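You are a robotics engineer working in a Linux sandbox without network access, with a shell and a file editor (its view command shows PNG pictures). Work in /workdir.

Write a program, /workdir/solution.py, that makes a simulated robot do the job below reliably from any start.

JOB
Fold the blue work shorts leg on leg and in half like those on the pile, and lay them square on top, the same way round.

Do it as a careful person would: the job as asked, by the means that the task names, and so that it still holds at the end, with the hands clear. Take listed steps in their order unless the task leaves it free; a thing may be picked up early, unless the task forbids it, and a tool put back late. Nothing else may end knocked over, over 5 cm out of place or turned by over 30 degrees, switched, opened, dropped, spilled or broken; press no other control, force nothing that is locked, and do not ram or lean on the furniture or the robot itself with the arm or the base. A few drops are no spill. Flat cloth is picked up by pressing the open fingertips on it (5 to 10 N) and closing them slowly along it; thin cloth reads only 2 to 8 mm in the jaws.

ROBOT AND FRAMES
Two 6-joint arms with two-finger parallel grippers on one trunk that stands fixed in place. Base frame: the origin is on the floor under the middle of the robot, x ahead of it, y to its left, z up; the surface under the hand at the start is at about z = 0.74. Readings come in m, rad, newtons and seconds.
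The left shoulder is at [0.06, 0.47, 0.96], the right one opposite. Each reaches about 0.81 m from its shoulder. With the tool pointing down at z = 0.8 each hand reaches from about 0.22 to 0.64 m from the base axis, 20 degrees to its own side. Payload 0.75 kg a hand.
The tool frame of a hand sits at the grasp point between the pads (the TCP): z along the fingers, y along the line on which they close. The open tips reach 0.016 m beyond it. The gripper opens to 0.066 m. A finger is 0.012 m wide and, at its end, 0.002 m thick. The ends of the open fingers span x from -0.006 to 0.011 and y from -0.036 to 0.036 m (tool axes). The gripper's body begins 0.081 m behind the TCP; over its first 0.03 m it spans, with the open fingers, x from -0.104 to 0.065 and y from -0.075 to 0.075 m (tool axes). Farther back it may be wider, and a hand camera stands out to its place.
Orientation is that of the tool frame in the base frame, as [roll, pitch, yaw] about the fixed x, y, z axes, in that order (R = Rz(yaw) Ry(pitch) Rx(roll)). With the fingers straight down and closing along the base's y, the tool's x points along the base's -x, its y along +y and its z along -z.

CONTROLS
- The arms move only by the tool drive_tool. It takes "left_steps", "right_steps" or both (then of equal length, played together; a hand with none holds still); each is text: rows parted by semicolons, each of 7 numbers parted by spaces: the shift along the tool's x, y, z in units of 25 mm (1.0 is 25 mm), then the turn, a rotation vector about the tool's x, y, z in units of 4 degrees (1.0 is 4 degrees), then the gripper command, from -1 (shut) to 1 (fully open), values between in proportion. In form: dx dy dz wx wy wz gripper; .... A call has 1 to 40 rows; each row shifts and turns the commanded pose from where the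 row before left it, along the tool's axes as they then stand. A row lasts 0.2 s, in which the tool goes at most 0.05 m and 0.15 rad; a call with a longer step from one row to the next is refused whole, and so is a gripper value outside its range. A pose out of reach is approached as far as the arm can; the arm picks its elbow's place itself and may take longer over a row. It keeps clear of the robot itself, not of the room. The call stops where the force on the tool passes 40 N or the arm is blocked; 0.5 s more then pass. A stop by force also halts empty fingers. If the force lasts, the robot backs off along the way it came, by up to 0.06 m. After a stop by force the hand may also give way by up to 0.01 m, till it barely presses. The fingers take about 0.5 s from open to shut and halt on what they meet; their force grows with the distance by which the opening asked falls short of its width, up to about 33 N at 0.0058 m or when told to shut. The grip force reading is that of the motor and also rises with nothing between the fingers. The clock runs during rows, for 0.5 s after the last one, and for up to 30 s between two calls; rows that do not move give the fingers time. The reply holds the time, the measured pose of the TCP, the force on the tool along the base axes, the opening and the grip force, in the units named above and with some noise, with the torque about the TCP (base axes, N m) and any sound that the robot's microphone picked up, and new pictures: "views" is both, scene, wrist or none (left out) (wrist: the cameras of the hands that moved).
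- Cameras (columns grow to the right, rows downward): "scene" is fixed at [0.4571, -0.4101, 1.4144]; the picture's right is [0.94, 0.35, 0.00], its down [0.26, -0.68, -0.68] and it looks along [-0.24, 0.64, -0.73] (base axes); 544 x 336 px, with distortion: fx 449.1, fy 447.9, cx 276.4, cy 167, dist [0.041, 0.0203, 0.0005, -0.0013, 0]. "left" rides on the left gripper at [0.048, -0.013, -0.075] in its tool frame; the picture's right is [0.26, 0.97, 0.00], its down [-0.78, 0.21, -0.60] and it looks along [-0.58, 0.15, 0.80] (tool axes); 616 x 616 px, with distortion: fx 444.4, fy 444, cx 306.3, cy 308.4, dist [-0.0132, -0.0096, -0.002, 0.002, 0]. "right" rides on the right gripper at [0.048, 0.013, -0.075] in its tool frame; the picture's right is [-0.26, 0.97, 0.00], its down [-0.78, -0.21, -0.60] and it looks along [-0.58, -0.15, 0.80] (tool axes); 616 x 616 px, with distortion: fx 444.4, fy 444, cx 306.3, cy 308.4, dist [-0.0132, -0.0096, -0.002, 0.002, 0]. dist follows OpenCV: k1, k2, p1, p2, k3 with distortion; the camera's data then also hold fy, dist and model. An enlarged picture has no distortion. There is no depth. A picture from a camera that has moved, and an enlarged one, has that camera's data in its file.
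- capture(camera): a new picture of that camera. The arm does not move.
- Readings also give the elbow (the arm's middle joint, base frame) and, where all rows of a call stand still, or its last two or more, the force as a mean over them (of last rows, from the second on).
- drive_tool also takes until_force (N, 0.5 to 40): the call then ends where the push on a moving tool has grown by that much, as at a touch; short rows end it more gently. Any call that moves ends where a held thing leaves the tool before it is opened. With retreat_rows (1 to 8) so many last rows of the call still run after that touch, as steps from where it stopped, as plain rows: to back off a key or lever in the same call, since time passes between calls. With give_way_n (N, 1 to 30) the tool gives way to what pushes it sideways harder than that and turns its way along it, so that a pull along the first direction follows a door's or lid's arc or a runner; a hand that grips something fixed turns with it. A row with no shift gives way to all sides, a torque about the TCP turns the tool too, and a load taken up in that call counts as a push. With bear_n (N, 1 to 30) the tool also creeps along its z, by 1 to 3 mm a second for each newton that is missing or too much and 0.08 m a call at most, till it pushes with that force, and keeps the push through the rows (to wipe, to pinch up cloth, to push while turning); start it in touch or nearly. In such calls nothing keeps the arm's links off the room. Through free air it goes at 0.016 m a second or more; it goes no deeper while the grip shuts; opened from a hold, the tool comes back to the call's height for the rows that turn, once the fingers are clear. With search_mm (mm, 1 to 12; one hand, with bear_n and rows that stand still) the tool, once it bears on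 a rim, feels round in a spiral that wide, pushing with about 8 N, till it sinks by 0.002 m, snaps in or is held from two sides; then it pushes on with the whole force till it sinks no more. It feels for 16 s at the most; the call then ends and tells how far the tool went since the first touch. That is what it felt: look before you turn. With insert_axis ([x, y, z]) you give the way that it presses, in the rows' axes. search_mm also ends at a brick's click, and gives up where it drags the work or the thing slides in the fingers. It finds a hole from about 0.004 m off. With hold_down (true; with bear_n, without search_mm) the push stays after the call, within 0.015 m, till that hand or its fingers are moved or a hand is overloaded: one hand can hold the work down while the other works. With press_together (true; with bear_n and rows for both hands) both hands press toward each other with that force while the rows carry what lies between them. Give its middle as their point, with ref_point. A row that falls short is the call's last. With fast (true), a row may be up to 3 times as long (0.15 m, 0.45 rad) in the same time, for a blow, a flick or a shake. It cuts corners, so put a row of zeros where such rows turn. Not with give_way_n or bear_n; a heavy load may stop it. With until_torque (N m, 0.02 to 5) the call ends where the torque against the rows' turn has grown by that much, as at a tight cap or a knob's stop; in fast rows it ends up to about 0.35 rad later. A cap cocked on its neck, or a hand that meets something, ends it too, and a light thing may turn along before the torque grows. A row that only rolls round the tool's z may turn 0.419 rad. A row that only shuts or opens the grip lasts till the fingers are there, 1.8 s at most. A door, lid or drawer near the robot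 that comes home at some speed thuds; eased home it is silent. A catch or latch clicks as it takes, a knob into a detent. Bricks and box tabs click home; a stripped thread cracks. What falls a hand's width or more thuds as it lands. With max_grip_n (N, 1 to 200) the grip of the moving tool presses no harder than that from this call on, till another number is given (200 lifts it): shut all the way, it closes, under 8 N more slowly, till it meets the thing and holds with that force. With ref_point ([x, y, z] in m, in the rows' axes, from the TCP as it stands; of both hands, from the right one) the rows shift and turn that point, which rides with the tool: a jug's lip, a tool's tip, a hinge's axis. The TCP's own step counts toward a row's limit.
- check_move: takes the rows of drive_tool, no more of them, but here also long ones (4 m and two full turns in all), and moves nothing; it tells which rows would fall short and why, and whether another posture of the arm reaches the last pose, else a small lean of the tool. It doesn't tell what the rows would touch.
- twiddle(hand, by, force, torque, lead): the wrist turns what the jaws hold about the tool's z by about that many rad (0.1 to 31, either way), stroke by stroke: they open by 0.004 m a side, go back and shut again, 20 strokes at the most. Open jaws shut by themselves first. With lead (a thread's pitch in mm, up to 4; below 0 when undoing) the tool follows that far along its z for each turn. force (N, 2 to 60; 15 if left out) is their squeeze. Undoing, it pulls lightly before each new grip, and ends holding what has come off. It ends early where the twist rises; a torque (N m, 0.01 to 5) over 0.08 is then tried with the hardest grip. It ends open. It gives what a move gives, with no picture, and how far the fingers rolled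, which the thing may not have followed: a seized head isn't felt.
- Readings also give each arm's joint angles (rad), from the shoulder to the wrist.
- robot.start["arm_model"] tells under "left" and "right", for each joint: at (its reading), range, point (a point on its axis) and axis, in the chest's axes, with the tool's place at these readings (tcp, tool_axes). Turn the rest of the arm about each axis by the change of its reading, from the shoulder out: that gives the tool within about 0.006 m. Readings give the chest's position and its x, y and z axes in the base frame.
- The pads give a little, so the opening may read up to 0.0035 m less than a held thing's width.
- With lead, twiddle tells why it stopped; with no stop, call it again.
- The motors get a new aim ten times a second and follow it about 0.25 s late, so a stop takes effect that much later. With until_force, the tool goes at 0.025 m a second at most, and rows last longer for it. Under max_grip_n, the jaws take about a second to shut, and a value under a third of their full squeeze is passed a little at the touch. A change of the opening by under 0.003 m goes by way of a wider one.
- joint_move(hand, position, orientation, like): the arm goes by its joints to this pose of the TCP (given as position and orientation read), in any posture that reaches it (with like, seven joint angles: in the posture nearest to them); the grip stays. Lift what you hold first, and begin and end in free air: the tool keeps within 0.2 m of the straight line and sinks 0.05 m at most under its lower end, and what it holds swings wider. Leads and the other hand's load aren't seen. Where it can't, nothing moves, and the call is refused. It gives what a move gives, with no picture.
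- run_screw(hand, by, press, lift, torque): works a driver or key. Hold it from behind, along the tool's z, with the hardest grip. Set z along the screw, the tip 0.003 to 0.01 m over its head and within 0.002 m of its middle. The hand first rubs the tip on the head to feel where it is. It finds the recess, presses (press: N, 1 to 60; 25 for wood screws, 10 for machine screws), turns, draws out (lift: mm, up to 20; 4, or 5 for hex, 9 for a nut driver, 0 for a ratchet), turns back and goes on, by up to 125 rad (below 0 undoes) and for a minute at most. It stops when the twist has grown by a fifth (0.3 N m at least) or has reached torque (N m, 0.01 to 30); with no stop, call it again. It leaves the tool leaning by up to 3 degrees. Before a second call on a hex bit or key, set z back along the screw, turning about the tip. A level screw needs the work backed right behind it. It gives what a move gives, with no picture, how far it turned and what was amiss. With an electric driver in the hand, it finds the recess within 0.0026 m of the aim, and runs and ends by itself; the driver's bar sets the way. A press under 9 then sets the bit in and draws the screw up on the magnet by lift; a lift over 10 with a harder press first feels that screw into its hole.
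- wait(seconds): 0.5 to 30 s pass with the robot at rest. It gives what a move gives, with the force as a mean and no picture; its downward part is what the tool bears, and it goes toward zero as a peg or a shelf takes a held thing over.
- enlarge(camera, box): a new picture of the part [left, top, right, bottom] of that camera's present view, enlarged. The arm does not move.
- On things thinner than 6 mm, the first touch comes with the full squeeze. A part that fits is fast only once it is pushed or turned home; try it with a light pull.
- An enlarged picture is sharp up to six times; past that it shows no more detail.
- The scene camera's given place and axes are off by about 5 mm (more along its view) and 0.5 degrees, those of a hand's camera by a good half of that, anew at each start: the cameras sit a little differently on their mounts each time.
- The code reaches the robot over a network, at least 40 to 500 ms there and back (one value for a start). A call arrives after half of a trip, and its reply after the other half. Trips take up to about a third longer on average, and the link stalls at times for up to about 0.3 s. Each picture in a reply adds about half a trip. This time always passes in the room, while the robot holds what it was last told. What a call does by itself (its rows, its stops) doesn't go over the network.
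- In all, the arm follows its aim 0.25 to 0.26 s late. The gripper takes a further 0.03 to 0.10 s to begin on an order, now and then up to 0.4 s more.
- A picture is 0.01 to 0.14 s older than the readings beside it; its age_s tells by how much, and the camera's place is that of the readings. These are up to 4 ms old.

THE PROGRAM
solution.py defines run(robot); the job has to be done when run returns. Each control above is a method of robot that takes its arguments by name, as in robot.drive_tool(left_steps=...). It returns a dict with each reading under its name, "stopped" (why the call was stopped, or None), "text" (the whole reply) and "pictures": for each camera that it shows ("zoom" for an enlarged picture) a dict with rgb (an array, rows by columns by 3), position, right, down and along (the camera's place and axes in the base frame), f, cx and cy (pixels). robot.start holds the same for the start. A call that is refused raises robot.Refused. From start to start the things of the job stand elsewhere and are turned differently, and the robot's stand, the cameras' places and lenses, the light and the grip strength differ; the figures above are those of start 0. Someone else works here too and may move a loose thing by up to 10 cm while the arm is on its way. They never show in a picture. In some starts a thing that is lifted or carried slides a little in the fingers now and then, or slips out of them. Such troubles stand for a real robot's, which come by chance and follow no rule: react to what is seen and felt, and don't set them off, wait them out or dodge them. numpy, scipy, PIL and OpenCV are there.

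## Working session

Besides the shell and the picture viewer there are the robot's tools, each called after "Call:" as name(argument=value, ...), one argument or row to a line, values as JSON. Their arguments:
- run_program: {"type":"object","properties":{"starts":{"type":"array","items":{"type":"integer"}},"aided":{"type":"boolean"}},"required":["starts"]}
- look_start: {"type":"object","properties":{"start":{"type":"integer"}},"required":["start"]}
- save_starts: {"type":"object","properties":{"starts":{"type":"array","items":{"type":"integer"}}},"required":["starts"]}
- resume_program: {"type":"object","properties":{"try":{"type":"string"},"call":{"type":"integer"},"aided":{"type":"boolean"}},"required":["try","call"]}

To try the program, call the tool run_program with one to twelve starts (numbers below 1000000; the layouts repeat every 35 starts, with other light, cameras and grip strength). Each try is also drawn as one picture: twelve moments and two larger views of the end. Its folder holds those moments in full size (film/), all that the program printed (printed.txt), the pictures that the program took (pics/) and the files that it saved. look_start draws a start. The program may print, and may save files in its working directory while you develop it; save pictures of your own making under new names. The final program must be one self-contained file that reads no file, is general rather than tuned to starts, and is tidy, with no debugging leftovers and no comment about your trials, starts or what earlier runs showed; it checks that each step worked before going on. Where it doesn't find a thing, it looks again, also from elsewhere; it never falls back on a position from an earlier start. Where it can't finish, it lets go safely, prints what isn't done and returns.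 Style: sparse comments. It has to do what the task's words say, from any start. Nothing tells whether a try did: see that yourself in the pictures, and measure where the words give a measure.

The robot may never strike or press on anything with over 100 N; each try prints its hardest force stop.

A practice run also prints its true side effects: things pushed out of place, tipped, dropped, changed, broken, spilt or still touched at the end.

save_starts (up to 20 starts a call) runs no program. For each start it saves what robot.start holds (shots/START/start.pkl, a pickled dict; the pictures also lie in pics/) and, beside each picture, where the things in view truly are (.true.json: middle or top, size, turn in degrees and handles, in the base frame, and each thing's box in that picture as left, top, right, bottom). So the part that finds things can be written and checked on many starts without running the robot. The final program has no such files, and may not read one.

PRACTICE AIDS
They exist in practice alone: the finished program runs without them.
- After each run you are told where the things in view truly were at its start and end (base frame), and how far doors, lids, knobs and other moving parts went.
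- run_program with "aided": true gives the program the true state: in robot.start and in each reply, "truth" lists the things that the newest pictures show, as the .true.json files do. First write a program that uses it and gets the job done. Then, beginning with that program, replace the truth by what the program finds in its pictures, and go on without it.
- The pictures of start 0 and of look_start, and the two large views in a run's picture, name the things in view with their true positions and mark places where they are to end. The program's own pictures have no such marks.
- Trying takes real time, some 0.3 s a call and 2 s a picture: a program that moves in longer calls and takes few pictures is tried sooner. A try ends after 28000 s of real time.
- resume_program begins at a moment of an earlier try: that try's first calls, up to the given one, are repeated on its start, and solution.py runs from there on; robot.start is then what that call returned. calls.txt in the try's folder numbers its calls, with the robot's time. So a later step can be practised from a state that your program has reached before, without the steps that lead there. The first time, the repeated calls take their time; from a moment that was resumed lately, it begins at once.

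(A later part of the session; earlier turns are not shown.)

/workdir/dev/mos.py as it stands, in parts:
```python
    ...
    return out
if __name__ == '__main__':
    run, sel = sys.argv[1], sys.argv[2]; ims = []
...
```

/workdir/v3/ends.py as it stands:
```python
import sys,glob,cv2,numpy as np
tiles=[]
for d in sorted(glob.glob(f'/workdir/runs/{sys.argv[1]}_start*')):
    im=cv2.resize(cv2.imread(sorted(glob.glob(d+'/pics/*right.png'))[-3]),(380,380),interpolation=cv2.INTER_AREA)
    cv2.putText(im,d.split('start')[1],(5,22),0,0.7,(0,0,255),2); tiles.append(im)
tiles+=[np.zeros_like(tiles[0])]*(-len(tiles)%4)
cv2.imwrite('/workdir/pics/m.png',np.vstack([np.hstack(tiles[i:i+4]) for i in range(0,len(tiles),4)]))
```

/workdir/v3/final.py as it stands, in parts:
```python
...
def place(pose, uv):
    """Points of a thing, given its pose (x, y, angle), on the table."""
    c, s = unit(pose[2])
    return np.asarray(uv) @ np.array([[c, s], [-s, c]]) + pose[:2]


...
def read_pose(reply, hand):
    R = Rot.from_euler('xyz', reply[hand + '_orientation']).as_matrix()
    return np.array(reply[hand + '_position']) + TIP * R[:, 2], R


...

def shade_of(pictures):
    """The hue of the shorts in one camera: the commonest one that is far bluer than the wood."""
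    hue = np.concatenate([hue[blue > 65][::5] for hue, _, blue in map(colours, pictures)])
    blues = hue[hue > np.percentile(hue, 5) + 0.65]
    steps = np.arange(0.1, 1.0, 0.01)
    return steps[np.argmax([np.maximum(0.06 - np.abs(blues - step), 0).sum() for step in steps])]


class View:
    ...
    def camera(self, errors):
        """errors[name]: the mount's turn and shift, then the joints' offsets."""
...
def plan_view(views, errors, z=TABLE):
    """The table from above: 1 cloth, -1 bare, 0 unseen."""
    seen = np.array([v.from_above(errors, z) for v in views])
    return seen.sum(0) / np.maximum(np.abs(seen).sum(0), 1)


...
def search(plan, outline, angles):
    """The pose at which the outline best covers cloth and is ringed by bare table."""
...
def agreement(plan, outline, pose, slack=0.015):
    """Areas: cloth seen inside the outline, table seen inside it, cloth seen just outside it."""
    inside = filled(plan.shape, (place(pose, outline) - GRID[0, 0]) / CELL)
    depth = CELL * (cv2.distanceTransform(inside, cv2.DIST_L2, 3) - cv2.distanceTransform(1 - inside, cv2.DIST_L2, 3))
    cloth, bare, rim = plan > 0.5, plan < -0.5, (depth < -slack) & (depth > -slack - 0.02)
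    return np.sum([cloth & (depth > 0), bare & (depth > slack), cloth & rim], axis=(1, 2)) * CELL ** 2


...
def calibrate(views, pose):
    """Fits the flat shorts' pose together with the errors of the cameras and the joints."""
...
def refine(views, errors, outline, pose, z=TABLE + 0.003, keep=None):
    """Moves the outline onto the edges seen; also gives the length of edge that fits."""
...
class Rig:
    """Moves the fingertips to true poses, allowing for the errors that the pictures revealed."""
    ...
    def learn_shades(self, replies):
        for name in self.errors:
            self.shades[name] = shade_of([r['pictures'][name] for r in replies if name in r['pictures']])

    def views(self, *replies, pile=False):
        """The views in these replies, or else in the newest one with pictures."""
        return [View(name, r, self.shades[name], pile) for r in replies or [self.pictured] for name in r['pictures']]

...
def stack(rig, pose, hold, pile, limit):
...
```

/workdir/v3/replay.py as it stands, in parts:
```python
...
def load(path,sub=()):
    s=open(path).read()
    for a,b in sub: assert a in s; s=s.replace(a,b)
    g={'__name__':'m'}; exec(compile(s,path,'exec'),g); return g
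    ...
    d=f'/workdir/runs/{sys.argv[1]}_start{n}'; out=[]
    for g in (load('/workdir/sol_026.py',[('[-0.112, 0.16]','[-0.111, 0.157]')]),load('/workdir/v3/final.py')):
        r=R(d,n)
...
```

Call:
run_program(
  starts=[1,12,10,20,18,33,27,4],
  aided=true,
)

```text
start 1: the program ran to its end; ended at 170 s after 59 calls; force stops 0; side effects: none; picture: runs/030_start1/film.png
truly, at the start (base frame, m): blue work shorts middle [0.418, -0.01, 0.743]; folded work shorts middle [0.427, -0.535, 0.764], turned -100.0 degrees; folded work shorts middle [0.412, -0.525, 0.748], turned -103.0 degrees
truly, at the end (base frame, m): blue work shorts middle [0.435, -0.508, 0.782]; folded work shorts middle [0.427, -0.535, 0.764], turned -100.0 degrees; folded work shorts middle [0.412, -0.525, 0.748], turned -103.0 degrees
1 ['moved']
shift True {'right': 0.0022, 'left': 0.0022}
take_hem True {'right': 0.0019}
lift_by_middle True {'left': 0.0069, 'right': 0.0061}
bundle [ 0.4  -0.08  0.5 ] [ 0.381 -0.09   0.522] centre [ 0.545 -0.163] None
take_corner True {'right': 0.0035}
Done: the folded shorts lie on the pile, 2.0 cm off and turned by 9 degrees.

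start 12: the program ran to its end; ended at 157 s after 57 calls; force stops 0; side effects: none; picture: runs/030_start12/film.png
truly, at the start (base frame, m): blue work shorts middle [0.468, 0.04, 0.743]
truly, at the end (base frame, m): blue work shorts middle [0.434, -0.5, 0.783]; folded work shorts middle [0.447, -0.525, 0.764], turned -88.0 degrees; folded work shorts middle [0.428, -0.527, 0.748], turned -91.0 degrees
12 ['moved']
shift True {'right': 0.0025, 'left': 0.0022}
take_hem True {'right': 0.0045}
lift_by_middle True {'left': 0.007, 'right': 0.006}
bundle [ 0.4  -0.06  0.5 ] [ 0.375 -0.08   0.629] centre [ 0.546 -0.134] None
take_corner True {'right': 0.0067}
Done: the folded shorts lie on the pile, 1.9 cm off and turned by 7 degrees.

start 10: the program ran to its end; ended at 155 s after 57 calls; force stops 0; side effects: none; picture: runs/030_start10/film.png
truly, at the start (base frame, m): blue work shorts middle [0.418, -0.01, 0.743]
truly, at the end (base frame, m): blue work shorts middle [0.403, -0.55, 0.783]; folded work shorts middle [0.419, -0.563, 0.764], turned -78.0 degrees; folded work shorts middle [0.402, -0.56, 0.748], turned -80.0 degrees
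10 ['moved']
shift True {'right': 0.0028, 'left': 0.0021}
take_hem True {'right': 0.0018}
lift_by_middle True {'left': 0.0069, 'right': 0.008}
bundle [ 0.4  -0.08  0.5 ] [ 0.384 -0.079  0.486] centre [ 0.545 -0.158] None
take_corner True {'right': 0.0072}
Done: the folded shorts lie on the pile, 1.1 cm off and turned by 9 degrees.

start 20: the program ran to its end; ended at 170 s after 58 calls; force stops 0; side effects: none; picture: runs/030_start20/film.png
truly, at the start (base frame, m): blue work shorts middle [0.418, 0.09, 0.743]; folded work shorts middle [0.353, -0.455, 0.764], turned -92.0 degrees; folded work shorts middle [0.333, -0.454, 0.748], turned -95.0 degrees
truly, at the end (base frame, m): blue work shorts middle [0.354, -0.446, 0.782]; folded work shorts middle [0.353, -0.455, 0.764], turned -92.0 degrees; folded work shorts middle [0.333, -0.454, 0.748], turned -95.0 degrees
20 ['moved']
shift True {'right': 0.0021, 'left': 0.0021}
take_hem True {'right': 0.0018}
lift_by_middle True {'left': 0.0065, 'right': 0.0112}
bundle [0.4  0.02 0.3 ] [0.376 0.018 0.341] centre [ 0.524 -0.084] None
take_corner True {'right': 0.0052}
Done: the folded shorts lie on the pile, 0.4 cm off and turned by 8 degrees.

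start 18: the program ran to its end; ended at 169 s after 60 calls; force stops 0; side effects: none; picture: runs/030_start18/film.png
truly, at the start (base frame, m): blue work shorts middle [0.418, -0.06, 0.743]
truly, at the end (base frame, m): blue work shorts middle [0.475, -0.609, 0.782]; folded work shorts middle [0.459, -0.628, 0.764], turned -103.0 degrees; folded work shorts middle [0.446, -0.616, 0.748], turned -106.0 degrees
18 ['drop']
shift True {'right': 0.0028, 'left': 0.0031}
take_hem True {'right': 0.0018}
lift_by_middle True {'left': 0.0122, 'right': 0.0083}
forced
bundle [ 0.398 -0.378  0.848] [ 0.399 -0.406  0.926] centre [ 0.579 -0.408] None
take_corner True {'right': 0.0035}
Done: the folded shorts lie on the pile, 1.2 cm off and turned by 1 degrees.

start 33: the program ran to its end; ended at 151 s after 58 calls; force stops 0; side effects: none; picture: runs/030_start33/film.png
truly, at the start (base frame, m): blue work shorts middle [0.418, -0.01, 0.743]
truly, at the end (base frame, m): blue work shorts middle [0.43, -0.495, 0.783]; folded work shorts middle [0.428, -0.506, 0.764], turned -89.0 degrees; folded work shorts middle [0.409, -0.51, 0.748], turned -92.0 degrees
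33 ['drop']
shift True {'right': 0.0028, 'left': 0.0024}
take_hem True {'right': 0.0017}
lift_by_middle True {'left': 0.0064, 'right': 0.0083}
forced
bundle [ 0.37  -0.226  0.559] [ 0.351 -0.249  0.674] centre [ 0.524 -0.296] None
take_corner True {'right': 0.0075}
Done: the folded shorts lie on the pile, 0.8 cm off and turned by 1 degrees.

start 27: the program ran to its end; ended at 155 s after 63 calls; force stops 0; side effects: none; picture: runs/030_start27/film.png
truly, at the start (base frame, m): blue work shorts middle [0.468, -0.11, 0.743]
truly, at the end (base frame, m): blue work shorts middle [0.427, -0.637, 0.782]; folded work shorts middle [0.405, -0.664, 0.764], turned -88.0 degrees; folded work shorts middle [0.386, -0.667, 0.748], turned -91.0 degrees
27 ['drop']
shift True {'right': 0.0032, 'left': 0.0021}
take_hem True {'right': 0.002}
lift_by_middle True {'left': 0.0075, 'right': 0.0065}
forced
bundle [ 0.348 -0.34   0.599] [ 0.309 -0.302  0.668] centre [ 0.482 -0.35 ] None
take_corner True {'right': 0.0035}
Not done: laying them square on the pile (they do not lie neatly folded on it).

start 4: the program ran to its end; ended at 154 s after 60 calls; force stops 0; side effects: none; picture: runs/030_start4/film.png
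truly, at the start (base frame, m): blue work shorts middle [0.418, -0.01, 0.743]
truly, at the end (base frame, m): blue work shorts middle [0.363, -0.505, 0.783]; folded work shorts middle [0.38, -0.532, 0.764], turned -73.0 degrees; folded work shorts middle [0.359, -0.528, 0.748], turned -75.0 degrees
4 ['drop']
shift True {'right': 0.0032, 'left': 0.0022}
take_hem True {'right': 0.0026}
lift_by_middle True {'left': 0.0067, 'right': 0.0082}
forced
bundle [ 0.316 -0.186  0.384] [ 0.294 -0.212  0.47 ] centre [ 0.455 -0.294] None
take_corner True {'right': 0.0036}
Done: the folded shorts lie on the pile, 2.5 cm off and turned by 9 degrees.
```

```bash
cd /workdir; cp sol_028.py solution.py; python3 v3/ends.py 030
```

```text
(no output)
```

View /workdir/pics/m.png

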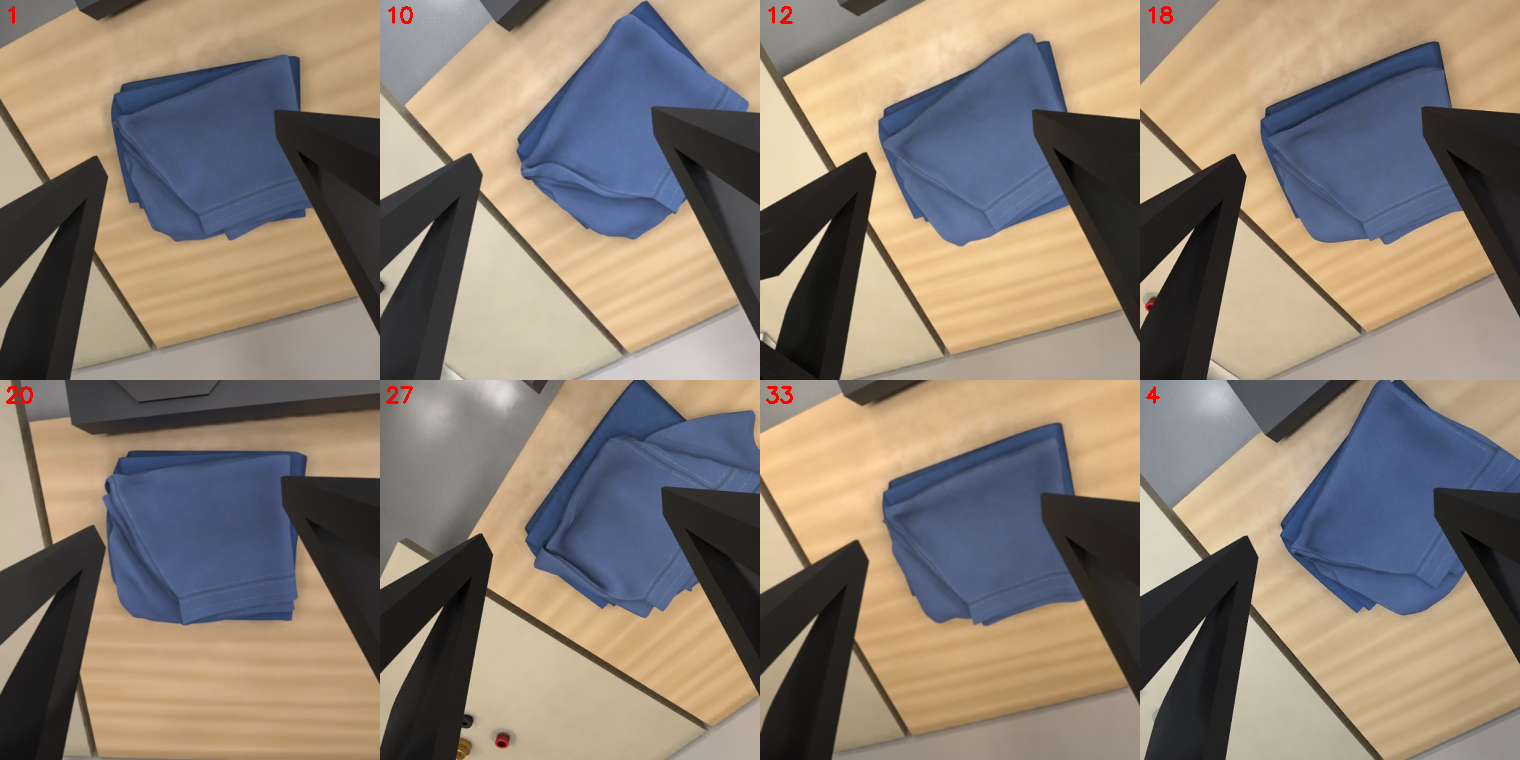

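```bash
cd /workdir; python3 - <<'E'
import glob,cv2,numpy as np
fs=sorted(glob.glob('runs/030_start27/pics/*.png'))[-10:]
t=[]
for f in fs:
    im=cv2.resize(cv2.imread(f),(300,300),interpolation=cv2.INTER_AREA); cv2.putText(im,f.split('/')[-1],(5,20),0,0.6,(0,0,255),2); t.append(im)
cv2.imwrite('pics/m.png',np.vstack([np.hstack(t[:5]),np.hstack(t[5:])]))
E
```

```text
(no output)
```

View /workdir/pics/m.png

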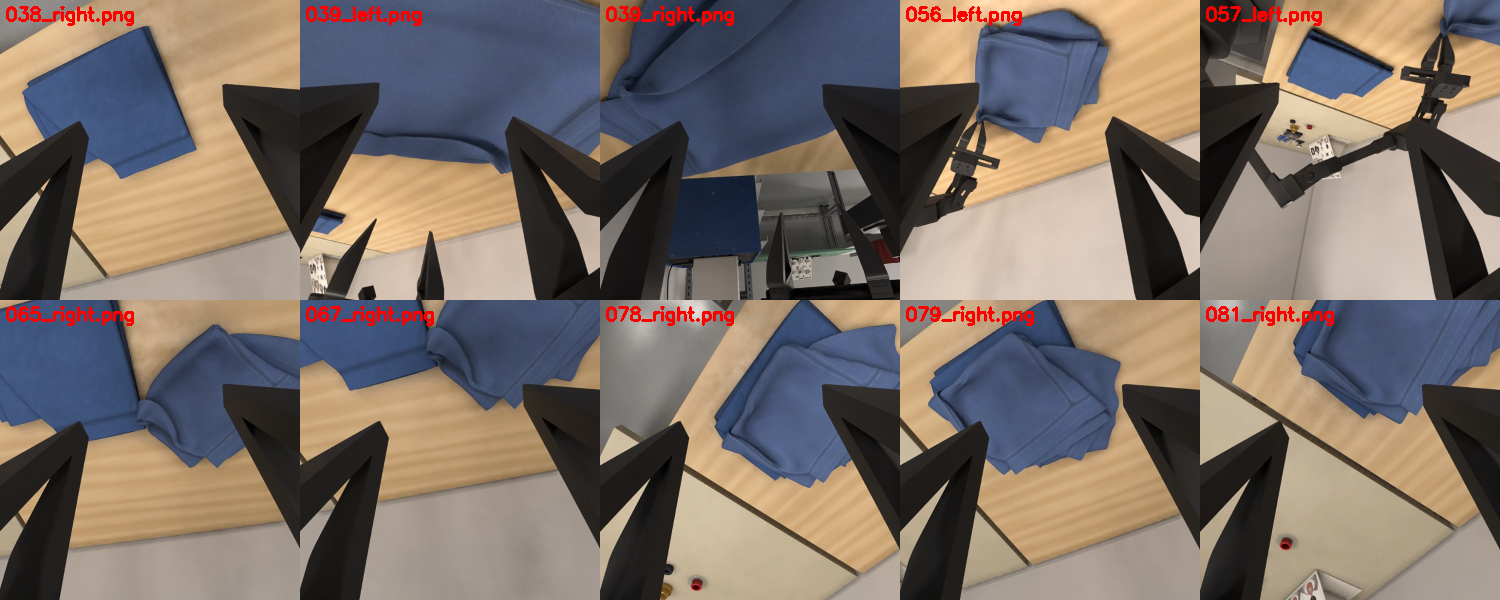

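```bash
cd /workdir; cat > v3/seq.py <<'E'
import glob,cv2,numpy as np,sys
fs=eval("sorted(glob.glob('/workdir/runs/%s/pics/*.png'))"%sys.argv[1]+sys.argv[2]); c=int(sys.argv[3]); w=1500//c
t=[]
for f in fs:
    im=cv2.resize(cv2.imread(f),(w,w),interpolation=cv2.INTER_AREA); cv2.putText(im,f.split('/')[-1],(5,20),0,0.6,(0,0,255),2); t.append(im)
t+=[np.zeros_like(t[0])]*(-len(t)%c)
cv2.imwrite('/workdir/pics/m.png',np.vstack([np.hstack(t[i:i+c]) for i in range(0,len(t),c)]))
E
python3 v3/seq.py 030_start27 '[11:23]' 4; cat runs/030_start27/calls.txt | head -40 | tr '\n' ';'
```

```text
1 2.1 s drive_tool;2 4.4 s drive_tool;3 7.6 s drive_tool;4 10.3 s drive_tool;5 14.8 s drive_tool;6 16.3 s drive_tool;7 17.9 s drive_tool;8 20.5 s drive_tool;9 22.2 s drive_tool;10 24.6 s drive_tool;11 25.8 s drive_tool;12 27.2 s drive_tool;13 30.3 s drive_tool;14 32.9 s drive_tool;15 34.5 s drive_tool;16 36.8 s drive_tool;17 38.0 s drive_tool;18 44.2 s drive_tool;19 46.7 s drive_tool;20 49.2 s drive_tool;21 51.8 s drive_tool;22 53.2 s drive_tool;23 54.7 s drive_tool;24 55.9 s drive_tool;25 57.3 s drive_tool;26 60.4 s drive_tool;27 63.2 s drive_tool;28 66.6 s drive_tool;29 72.1 s drive_tool;30 73.3 s drive_tool;31 75.0 s drive_tool;32 78.8 s drive_tool;33 79.8 s drive_tool;34 86.8 s drive_tool;35 88.7 s drive_tool;36 91.2 s drive_tool;37 94.8 s drive_tool;38 99.7 s drive_tool;39 106.4 s drive_tool;40 107.9 s drive_tool;
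```

View /workdir/pics/m.png

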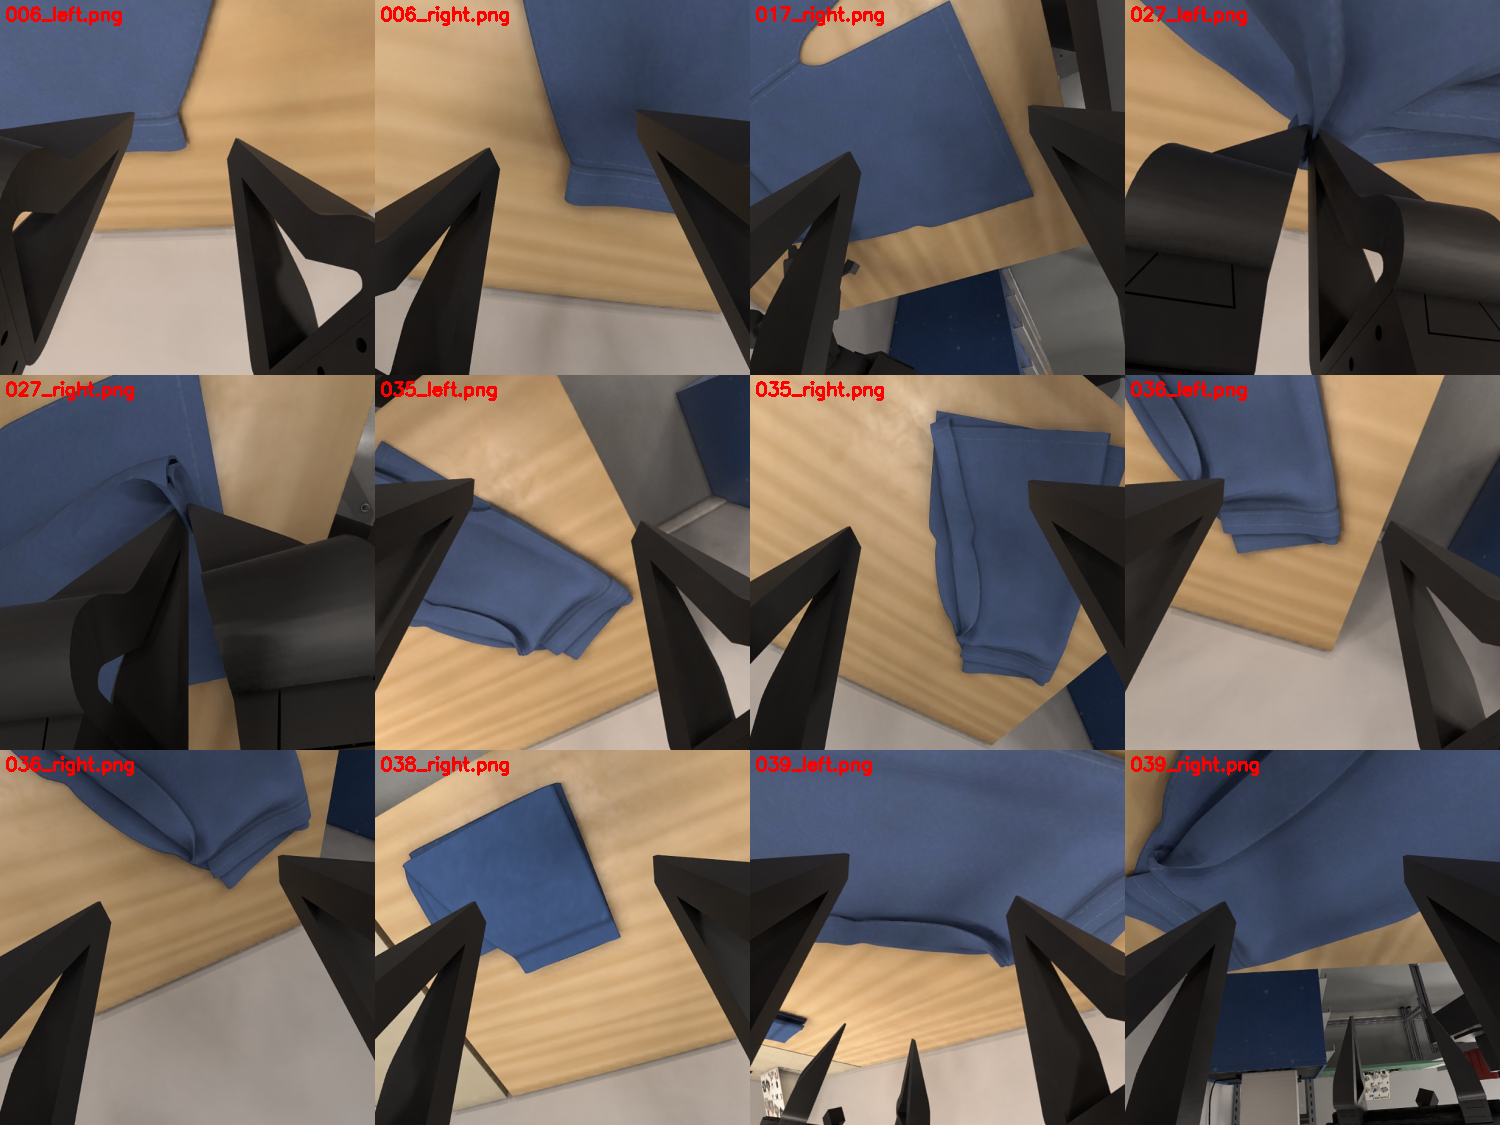

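View /workdir/runs/030_start27/film.png

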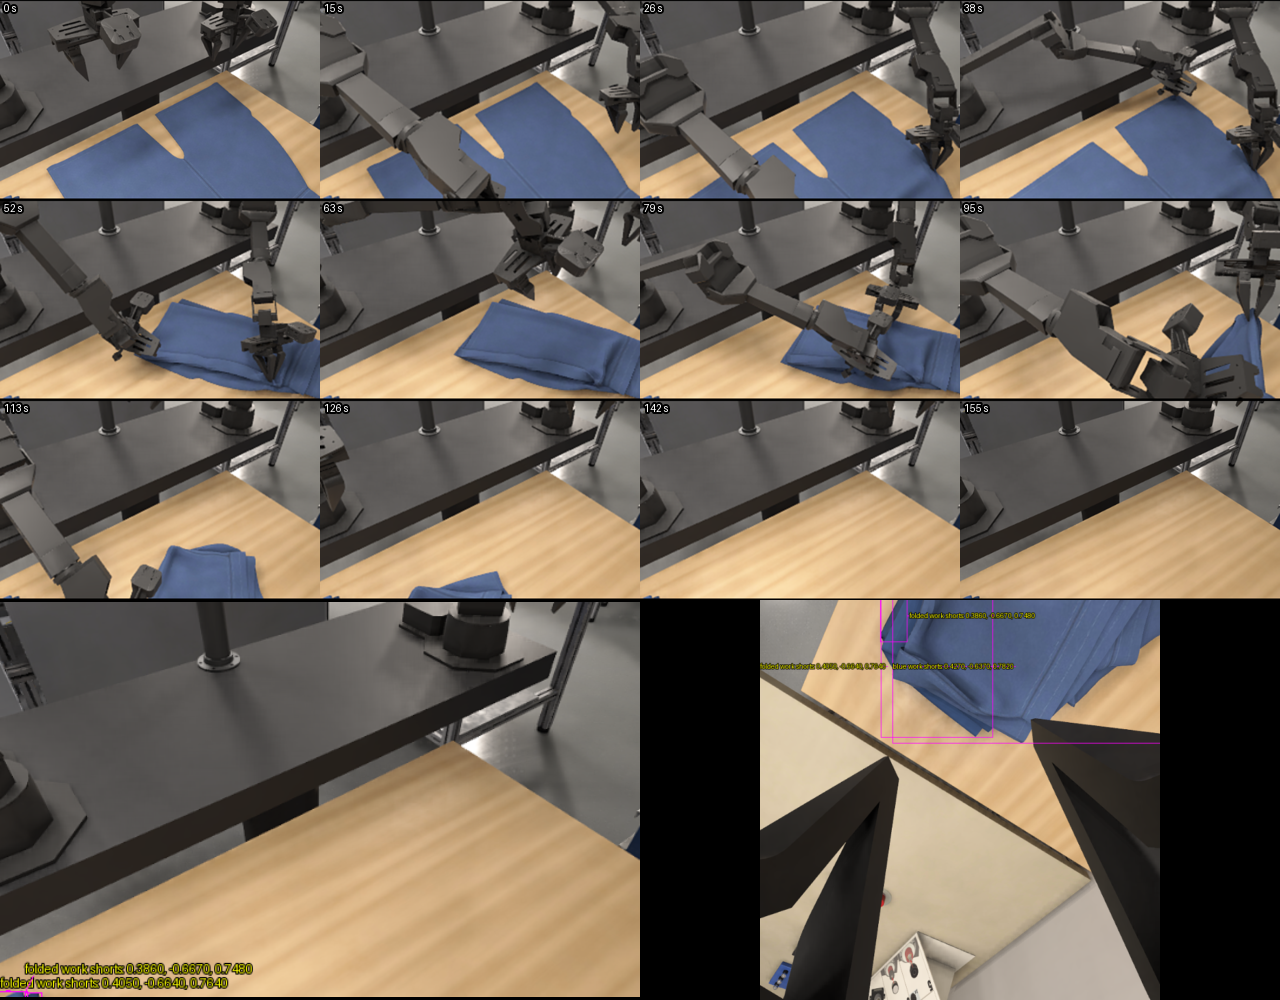

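```bash
cd /workdir; ls runs/030_start27/pics | tr '\n' ' '; cat > v3/off.py <<'E'
import glob,json,pickle,cv2,numpy as np,sys
from scipy.spatial.transform import Rotation as Rot
np.set_printoptions(precision=3,suppress=True,linewidth=160)
class NS: pass
S=NS(); g={}; exec(open('/workdir/v3/final.py').read(),g); S.__dict__.update(g)
s0=pickle.load(open('/workdir/shots/0/start.pkl','rb')); M={}
for h in S.HANDS:
    p=s0['pictures'][h]; R=Rot.from_euler('xyz',s0[h+'_orientation']).as_matrix()
    M[h]=(R.T@np.array([p['right'],p['down'],p['along']]).T, R.T@(np.array(p['position'])-s0[h+'_position']))
def replies(d):
    out=[]; last=None
    for f in sorted(glob.glob(f'/workdir/runs/{d}/pics/*.png')):
        i,n=f.split('/')[-1][:-4].split('_'); p=json.load(open(f[:-3]+'json')); p['rgb']=cv2.imread(f)[...,::-1].copy()
        if i!=last: out.append({'pictures':{},'id':i})
        last=i; r=out[-1]; r['pictures'][n]=p
        if n in M:
            R=Rot.from_matrix(np.array([p['right'],p['down'],p['along']]).T@M[n][0].T)
            r[n+'_orientation']=R.as_euler('xyz'); r[n+'_position']=p['position']-R.as_matrix()@M[n][1]
    return out
def setup(d):
    rs=replies(d); rb=NS(); rb.start=rs[0]; rig=S.Rig(rb); rig.learn_shades(rs[:5]); v=rig.views(*rs[:5])
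    pose,rig.errors=S.calibrate(v,S.search(S.plan_view(v,rig.errors),S.FLAT,np.arange(-0.6,0.61,0.1)))
    return rs,rig,pose
def ortho(rig,r,name,frame,z,box=(-.3,.3,-.38,.08),res=0.001):
    v=[x for x in rig.views(r) if x.name==name][0]; o,A=v.camera(rig.errors)
    U,V=np.meshgrid(np.arange(box[0],box[1],res),np.arange(box[3],box[2],-res)); xy=S.place(frame,np.stack([U,V],-1))
    d=(np.dstack([xy,np.full(U.shape,z)])-o)@A; px=cv2.projectPoints(d.reshape(-1,1,3),np.zeros(3),np.zeros(3),v.K,v.dist)[0].reshape(*U.shape,2).astype('f4')
    im=cv2.remap(r['pictures'][name]['rgb'][...,::-1].copy(),px[...,0],px[...,1],cv2.INTER_LINEAR)
    return im,lambda uv:np.round((np.asarray(uv)-[box[0],box[3]])*[1,-1]/res).astype('i4')
def strip_of(rig,rs):
    v=rig.views(*rs); plan=S.plan_view(v,rig.errors,S.TABLE+.003)
    p,_=S.refine(v,rig.errors,S.STRIP,S.search(plan,S.STRIP,0.4+np.arange(-.3,.31,.1))); return p,S.agreement(plan,S.STRIP,p)*1e4
E
python3 - <<'E'
exec(open('/workdir/v3/off.py').read())
rs,rig,flat=setup('030_start27'); print([r['id'] for r in rs],flat,np.degrees(rig.errors['left'][6:]),np.degrees(rig.errors['right'][6:]))
p,a=strip_of(rig,rs[8:10]); print(p,a)
t=[]
for r,n in ((rs[8],'right'),(rs[8],'left')):
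    im,f=ortho(rig,r,n,p,0.745); cv2.polylines(im,[f(S.STRIP)],True,(0,0,255)); 
    for e in S.ENDS: cv2.circle(im,tuple(map(int,f(e))),4,(0,255,0))
    t.append(im)
for r,n in ((rs[12],'left'),(rs[-2],'right')):
    v=rig.views(r); z=0.76 if n=='left' else 0.785
    q=S.search(S.plan_view(v,rig.errors,z),S.BUNDLE,np.arange(-.3,.9,.1)); print(q)
    im,f=ortho(rig,r,n,q,z,(-.2,.4,-.38,.08)); cv2.polylines(im,[f(S.BUNDLE)],True,(0,0,255)); t.append(im[:460,:600])
cv2.imwrite('/workdir/pics/m.png',np.vstack([np.hstack(t[:2]),np.hstack(t[2:])]))
E
```

```text
000_left.json 000_left.png 000_right.json 000_right.png 000_scene.json 000_scene.png 001_left.json 001_left.png 001_right.json 001_right.png 002_left.json 002_left.png 002_right.json 002_right.png 003_left.json 003_left.png 003_right.json 003_right.png 005_left.json 005_left.png 005_right.json 005_right.png 006_left.json 006_left.png 006_right.json 006_right.png 017_right.json 017_right.png 027_left.json 027_left.png 027_right.json 027_right.png 035_left.json 035_left.png 035_right.json 035_right.png 036_left.json 036_left.png 036_right.json 036_right.png 038_right.json 038_right.png 039_left.json 039_left.png 039_right.json 039_right.png 056_left.json 056_left.png 057_left.json 057_left.png 065_right.json 065_right.png 067_right.json 067_right.png 078_right.json 078_right.png 079_right.json 079_right.png 081_right.json 081_right.png ['000', '001', '002', '003', '005', '006', '017', '027', '035', '036', '038', '039', '056', '057', '065', '067', '078', '079', '081'] [ 0.469 -0.112 -0.005] [-0.54   0.248 -0.555  1.046  0.499 -0.134] [-0.608  0.086  0.262  0.689  0.865  0.117]
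[0.41  0.162 0.427] [1068.25    1.5     0.  ]
[ 0.34 -0.08  0.6 ]
[ 0.335 -0.44  -0.2  ]
```

View /workdir/pics/m.png

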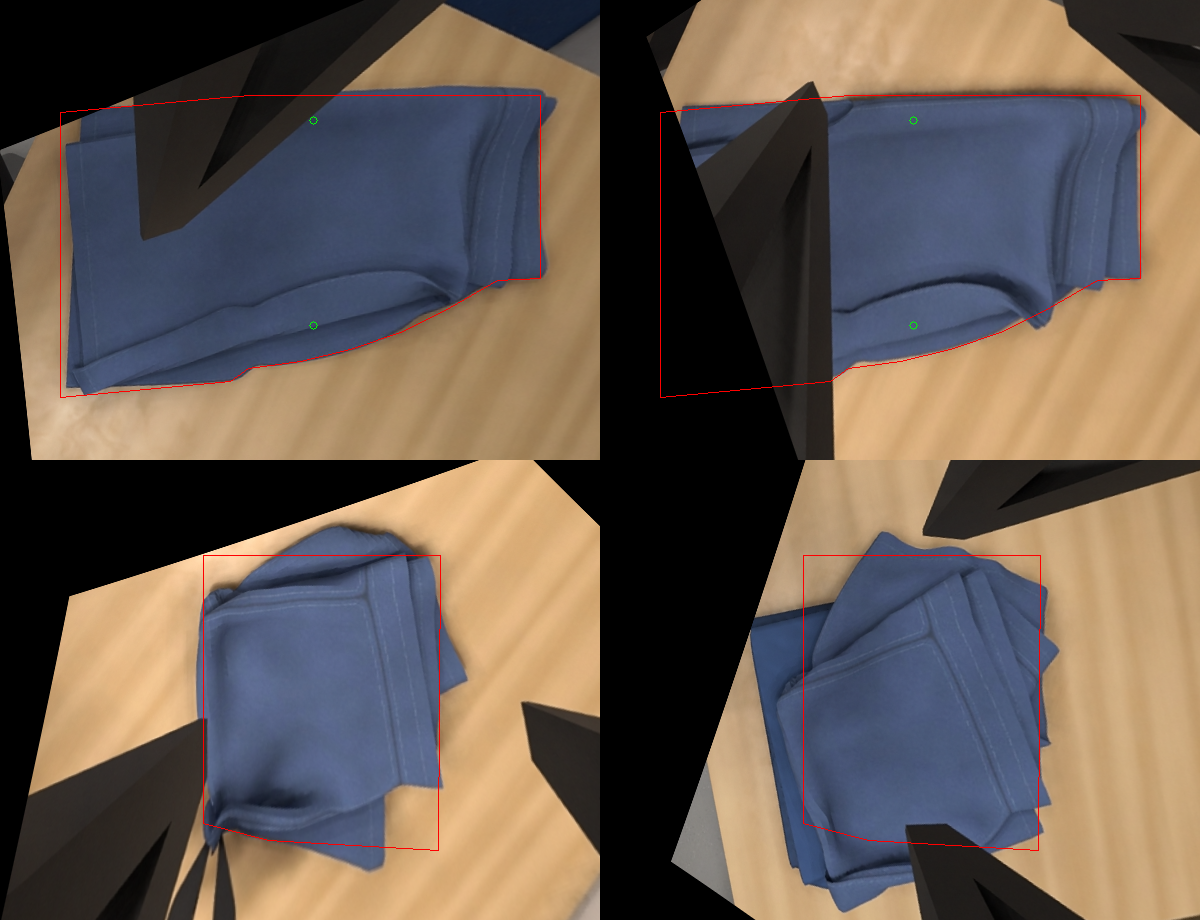

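```bash
cd /workdir; paste <(sed -n 25,60p runs/030_start27/calls.txt) <(sed -n 25,60p runs/028_start762/calls.txt); cat > v3/strips.py <<'E'
exec(open('/workdir/v3/off.py').read())
from multiprocessing import Pool
def one(d):
    try:
        rs,rig,flat=setup(d)
        k=[i for i,r in enumerate(rs) if i>5 and set(r['pictures'])=={'left','right'} and set(rs[i-1]['pictures'])=={'right'}]
        i=[j for j in k if set(rs[j+1]['pictures'])=={'left','right'}==set(rs[j+2]['pictures'])][0]
        p,a=strip_of(rig,rs[i+1:i+3])
        im,f=ortho(rig,rs[i+1],'right',p,0.745,(-.28,.28,-.35,.03),0.002); cv2.polylines(im,[f(S.STRIP)],True,(0,0,255))
        im=cv2.convertScaleAbs(im,alpha=1.6,beta=-40); cv2.putText(im,d.replace('_start',':'),(3,14),0,0.5,(0,255,255),1)
        return im[:190,:280]
    except Exception as e: print(d,repr(e)); return np.zeros((190,280,3),'u1')
if __name__=='__main__':
    ds=[x.split('/')[-1] for a in sys.argv[1:] for x in sorted(glob.glob(f'/workdir/runs/{a}_start*'))]
    cv2.setNumThreads(1); t=Pool(2).map(one,ds); t+=[np.zeros_like(t[0])]*(-len(t)%6)
    cv2.imwrite('/workdir/pics/m.png',np.vstack([np.hstack(t[i:i+6]) for i in range(0,len(t),6)]))
E
time OMP_NUM_THREADS=1 python3 v3/strips.py 026 028 029 030
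```

```text
25 57.3 s drive_tool	25 59.1 s drive_tool
26 60.4 s drive_tool	26 62.2 s drive_tool
27 63.2 s drive_tool	27 64.9 s drive_tool
28 66.6 s drive_tool	28 68.4 s drive_tool
29 72.1 s drive_tool	29 73.7 s drive_tool
30 73.3 s drive_tool	30 75.1 s drive_tool
31 75.0 s drive_tool	31 76.7 s drive_tool
32 78.8 s drive_tool	32 79.3 s drive_tool
33 79.8 s drive_tool	33 80.5 s drive_tool
34 86.8 s drive_tool	34 83.1 s drive_tool
35 88.7 s drive_tool	35 85.0 s drive_tool
36 91.2 s drive_tool	36 87.5 s drive_tool
37 94.8 s drive_tool	37 91.1 s drive_tool
38 99.7 s drive_tool	38 96.0 s drive_tool
39 106.4 s drive_tool	39 97.8 s drive_tool
40 107.9 s drive_tool	40 99.2 s drive_tool
41 110.3 s drive_tool	41 101.6 s drive_tool
42 112.5 s drive_tool	42 103.8 s drive_tool
43 115.1 s drive_tool	43 106.3 s drive_tool
44 117.8 s drive_tool	44 112.3 s drive_tool
45 119.2 s drive_tool	45 113.1 s drive_tool
46 120.4 s drive_tool	46 115.1 s drive_tool
47 121.8 s drive_tool	47 116.5 s drive_tool
48 125.9 s drive_tool	48 120.6 s drive_tool
49 127.2 s drive_tool	49 122.3 s drive_tool
50 130.4 s drive_tool	50 124.2 s drive_tool
51 132.1 s drive_tool	
52 134.5 s drive_tool	
53 136.4 s drive_tool	
54 141.7 s drive_tool	
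55 142.5 s drive_tool	
56 144.1 s drive_tool	
57 145.6 s drive_tool	
58 147.8 s drive_tool	
59 149.5 s drive_tool	
60 151.6 s drive_tool	
real	0m50.429s
user	1m32.582s
sys	0m1.873s
```

View /workdir/pics/m.png

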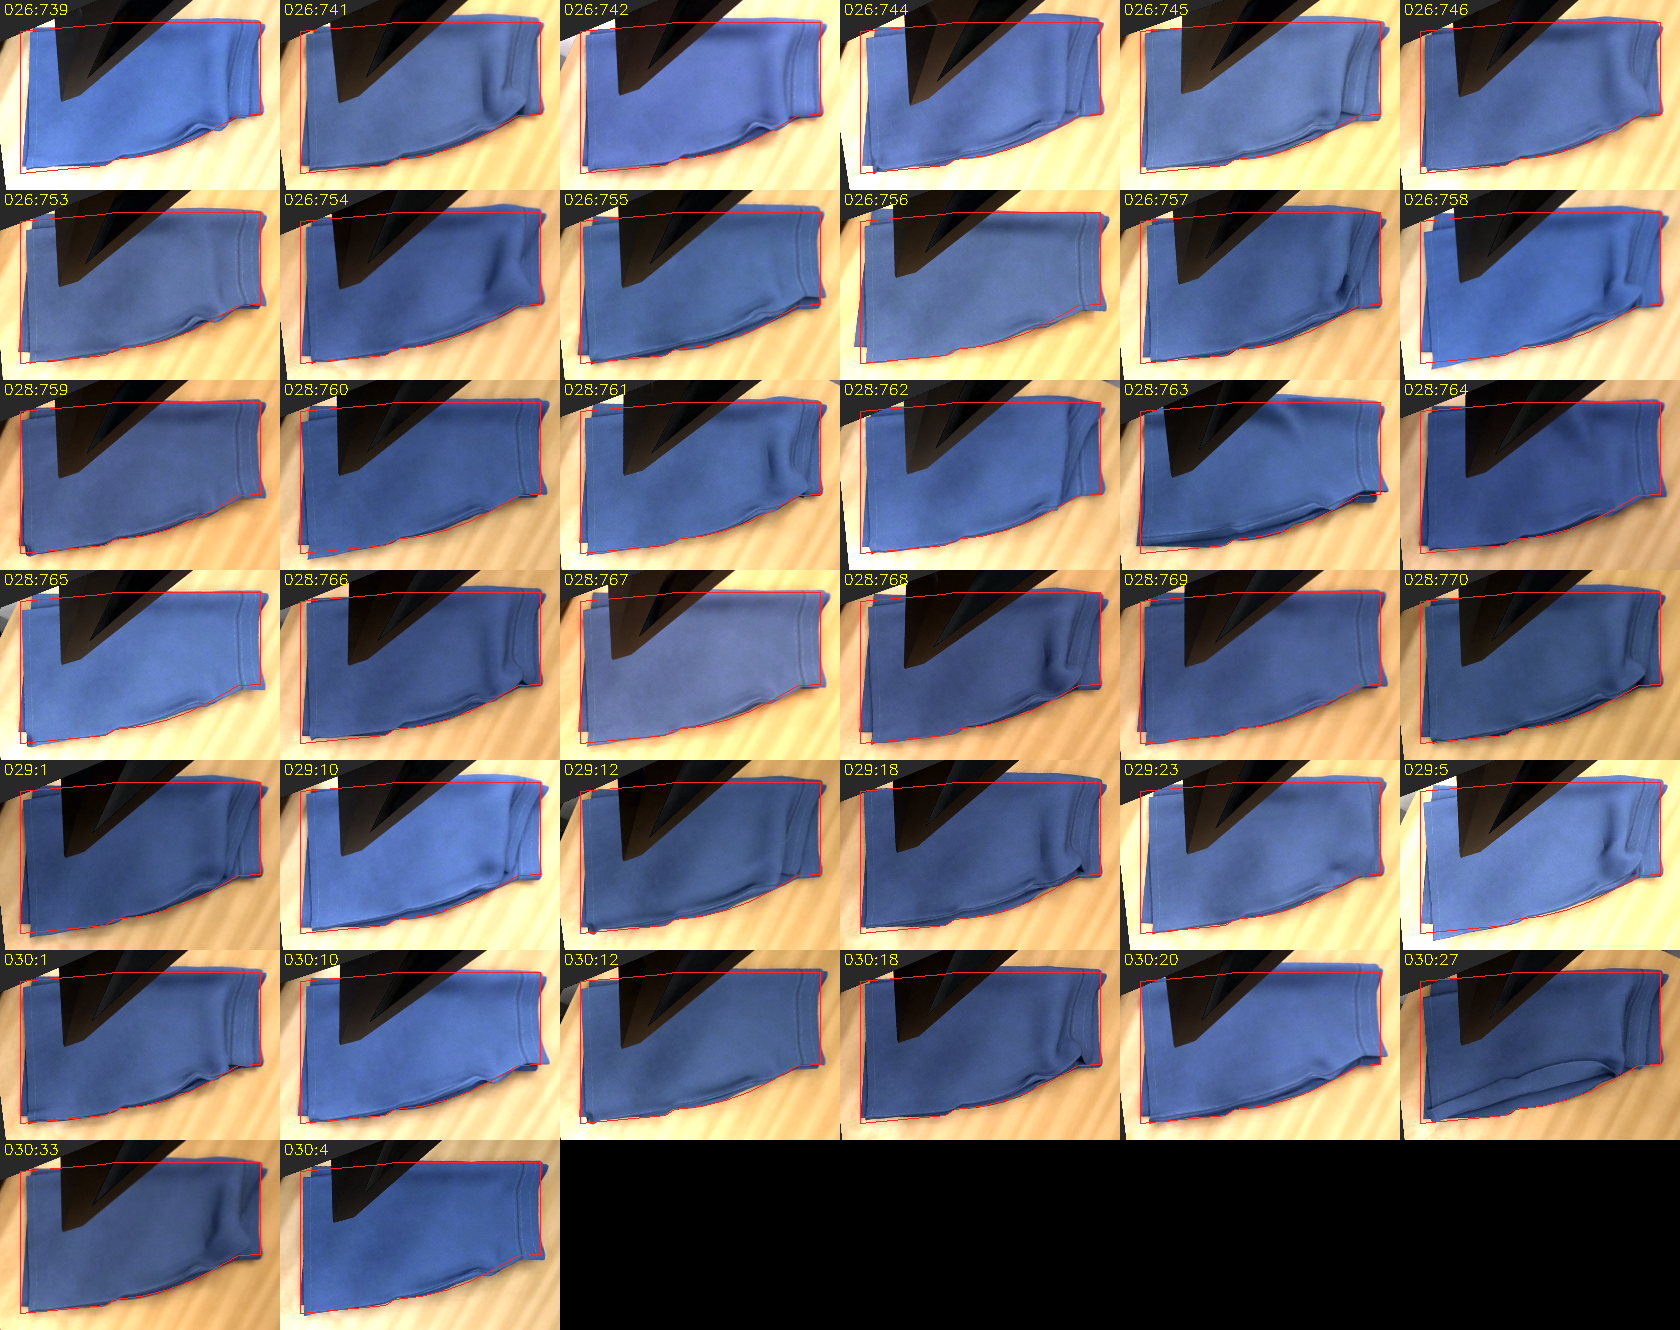

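```bash
cd /workdir; ls runs/030_start27/film; cat > solution.py <<'E'
def run(robot):
    print(robot.start['text'])
    for c in ('scene', 'left', 'right'):
        robot.capture(camera=c)
E
```

```text
00_0s.png
01_15s.png
02_26s.png
03_38s.png
04_52s.png
05_63s.png
06_79s.png
07_95s.png
08_113s.png
09_126s.png
10_142s.png
11_155s.png
```

Call:
resume_program(
  try="030_start27",
  call=34,
)

```text
start 27: the program ran to its end; ended at 91 s after 3 calls; force stops 0; side effects: work shorts is still touched; picture: runs/031_start27/film.png
truly, at the start (base frame, m): blue work shorts middle [0.468, -0.11, 0.743]
truly, at the end (base frame, m): blue work shorts middle [0.469, 0.041, 0.748]
time_s: 90.8
left_position: [0.4355, 0.1245, 0.7623]
left_orientation: [3.138, 0.339, 2.023]
left_force: [-1.7, 0.6, 26.3]
left_mean force: [-1.99, 1.05, 24.71]
left_torque: [0.09, 0.07, 0.01]
left_width: 0.0082
left_grip_force: 17.3
left_joint angles: [0.691, 0.668, 0.0, 1.669, 0.279, 0.51, -0.653]
left_elbow: [0.2397, 0.3195, 1.1572]
right_position: [0.5143, -0.0459, 0.7611]
right_orientation: [-3.077, 0.405, -1.253]
right_force: [1.3, 2.7, 26.8]
right_mean force: [1.66, 2.74, 27.32]
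right_torque: [-0.21, 0.25, 0.07]
right_width: 0.0086
right_grip_force: 14.0
right_joint angles: [0.639, 1.117, 0.0, 0.773, 0.408, 1.089, -1.4]
right_elbow: [0.2982, -0.2942, 1.04]
left joints allow a turn about the tool's z of: [2.269, -3.665]
right joints allow a turn about the tool's z of: [4.363, -1.571]
chest position: [-0.0008, -0.0, 0.9601]
chest axes: [[1.0, 0.0, 0.001], [0.0, 1.0, 0.0001], [-0.001, -0.0001, 1.0]]
```

Call:
resume_program(
  try="030_start27",
  call=37,
)

```text
start 27: the program ran to its end; ended at 100 s after 3 calls; force stops 0; side effects: work shorts is still touched; picture: runs/032_start27/film.png
truly, at the start (base frame, m): blue work shorts middle [0.468, -0.11, 0.743]
truly, at the end (base frame, m): blue work shorts middle [0.663, -0.081, 0.864]
time_s: 99.0
left_position: [0.5929, 0.0024, 0.9745]
left_orientation: [2.984, 0.812, 2.089]
left_force: [-3.6, 1.5, -1.3]
left_mean force: [-7.41, 5.09, -2.64]
left_torque: [0.01, -0.06, -0.06]
left_width: 0.0076
left_grip_force: 15.2
left_joint angles: [0.689, 0.845, 0.0, 0.74, 0.161, 0.745, -0.367]
left_elbow: [0.2647, 0.2995, 1.1142]
right_position: [0.7015, -0.1734, 0.9797]
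right_orientation: [-2.182, 0.173, -0.787]
right_force: [-3.9, 2.0, 0.3]
right_mean force: [-8.2, 0.74, -0.19]
right_torque: [-0.04, 0.16, 0.15]
right_width: 0.0075
right_grip_force: 10.4
right_joint angles: [0.3, 0.855, 0.0, 0.78, 0.731, 0.773, -2.302]
right_elbow: [0.3132, -0.3912, 1.114]
left joints allow a turn about the tool's z of: [2.618, -3.316]
right joints allow a turn about the tool's z of: [5.236, -0.698]
chest position: [0.0, -0.0, 0.96]
chest axes: [[1.0, 0.0, 0.0], [0.0, 1.0, 0.0], [0.0, 0.0, 1.0]]
```

Call:
resume_program(
  try="030_start27",
  call=39,
)

```text
start 27: the program ran to its end; ended at 106 s after 3 calls; force stops 0; side effects: work shorts is still touched; picture: runs/033_start27/film.png
truly, at the start (base frame, m): blue work shorts middle [0.468, -0.11, 0.743]
truly, at the end (base frame, m): blue work shorts middle [0.537, -0.165, 0.752]; folded work shorts middle [0.386, -0.667, 0.748], turned -91.0 degrees; folded work shorts middle [0.405, -0.664, 0.764], turned -88.0 degrees
time_s: 105.8
left_position: [0.4052, -0.1283, 0.7738]
left_orientation: [-3.096, 0.588, 2.192]
left_force: [-0.7, 1.3, 0.6]
left_mean force: [-2.26, 3.71, 1.02]
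left_torque: [-0.08, -0.03, -0.04]
left_width: 0.0296
left_grip_force: 0.0
left_joint angles: [1.051, 1.121, 0.0, 0.78, -0.017, 0.651, 0.098]
left_elbow: [0.2077, 0.2105, 1.0362]
right_position: [0.522, -0.3137, 0.7666]
right_orientation: [3.134, 0.372, -1.093]
right_force: [5.7, 5.0, 5.0]
right_mean force: [6.14, 5.92, 5.68]
right_torque: [0.18, 0.08, 0.04]
right_width: 0.0077
right_grip_force: 11.1
right_joint angles: [0.185, 0.812, 0.0, 1.365, 0.394, 1.117, -2.068]
right_elbow: [0.3142, -0.4222, 1.125]
left joints allow a turn about the tool's z of: [3.142, -2.967]
chest position: [-0.0001, 0.0001, 0.96]
chest axes: [[1.0, 0.0, 0.0001], [0.0, 1.0, -0.0001], [-0.0001, 0.0001, 1.0]]
```

```bash
cd /workdir; cp sol_028.py solution.py; ls -d runs/03*
```

```text
runs/030_start1
runs/030_start10
runs/030_start12
runs/030_start18
runs/030_start20
runs/030_start27
runs/030_start33
runs/030_start4
runs/031_start27
runs/032_start27
runs/033_start27
```

```bash
cd /workdir; cmp solution.py sol_028.py && echo "solution.py is the 12/12 version"; ls runs/03[123]_start27/pics | tail -30; python3 - <<'E'
import glob,cv2,numpy as np
rows=[]
for d in ('031','032','033'):
    t=[]
    for n,w in (('scene',648),('left',400),('right',400)):
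        f=sorted(glob.glob(f'runs/{d}_start27/pics/*{n}.png'))[-1]
        im=cv2.resize(cv2.imread(f),(w,400)); cv2.putText(im,d+' '+n,(5,20),0,0.6,(0,0,255),2); t.append(im)
    rows.append(np.hstack(t))
cv2.imwrite('pics/m.png',np.vstack(rows))
E
```

```text
solution.py is the 12/12 version
runs/031_start27/pics:
049_scene.json
049_scene.png
050_left.json
050_left.png
051_right.json
051_right.png

runs/032_start27/pics:
054_scene.json
054_scene.png
055_left.json
055_left.png
056_right.json
056_right.png

runs/033_start27/pics:
058_scene.json
058_scene.png
059_left.json
059_left.png
060_right.json
060_right.png
```

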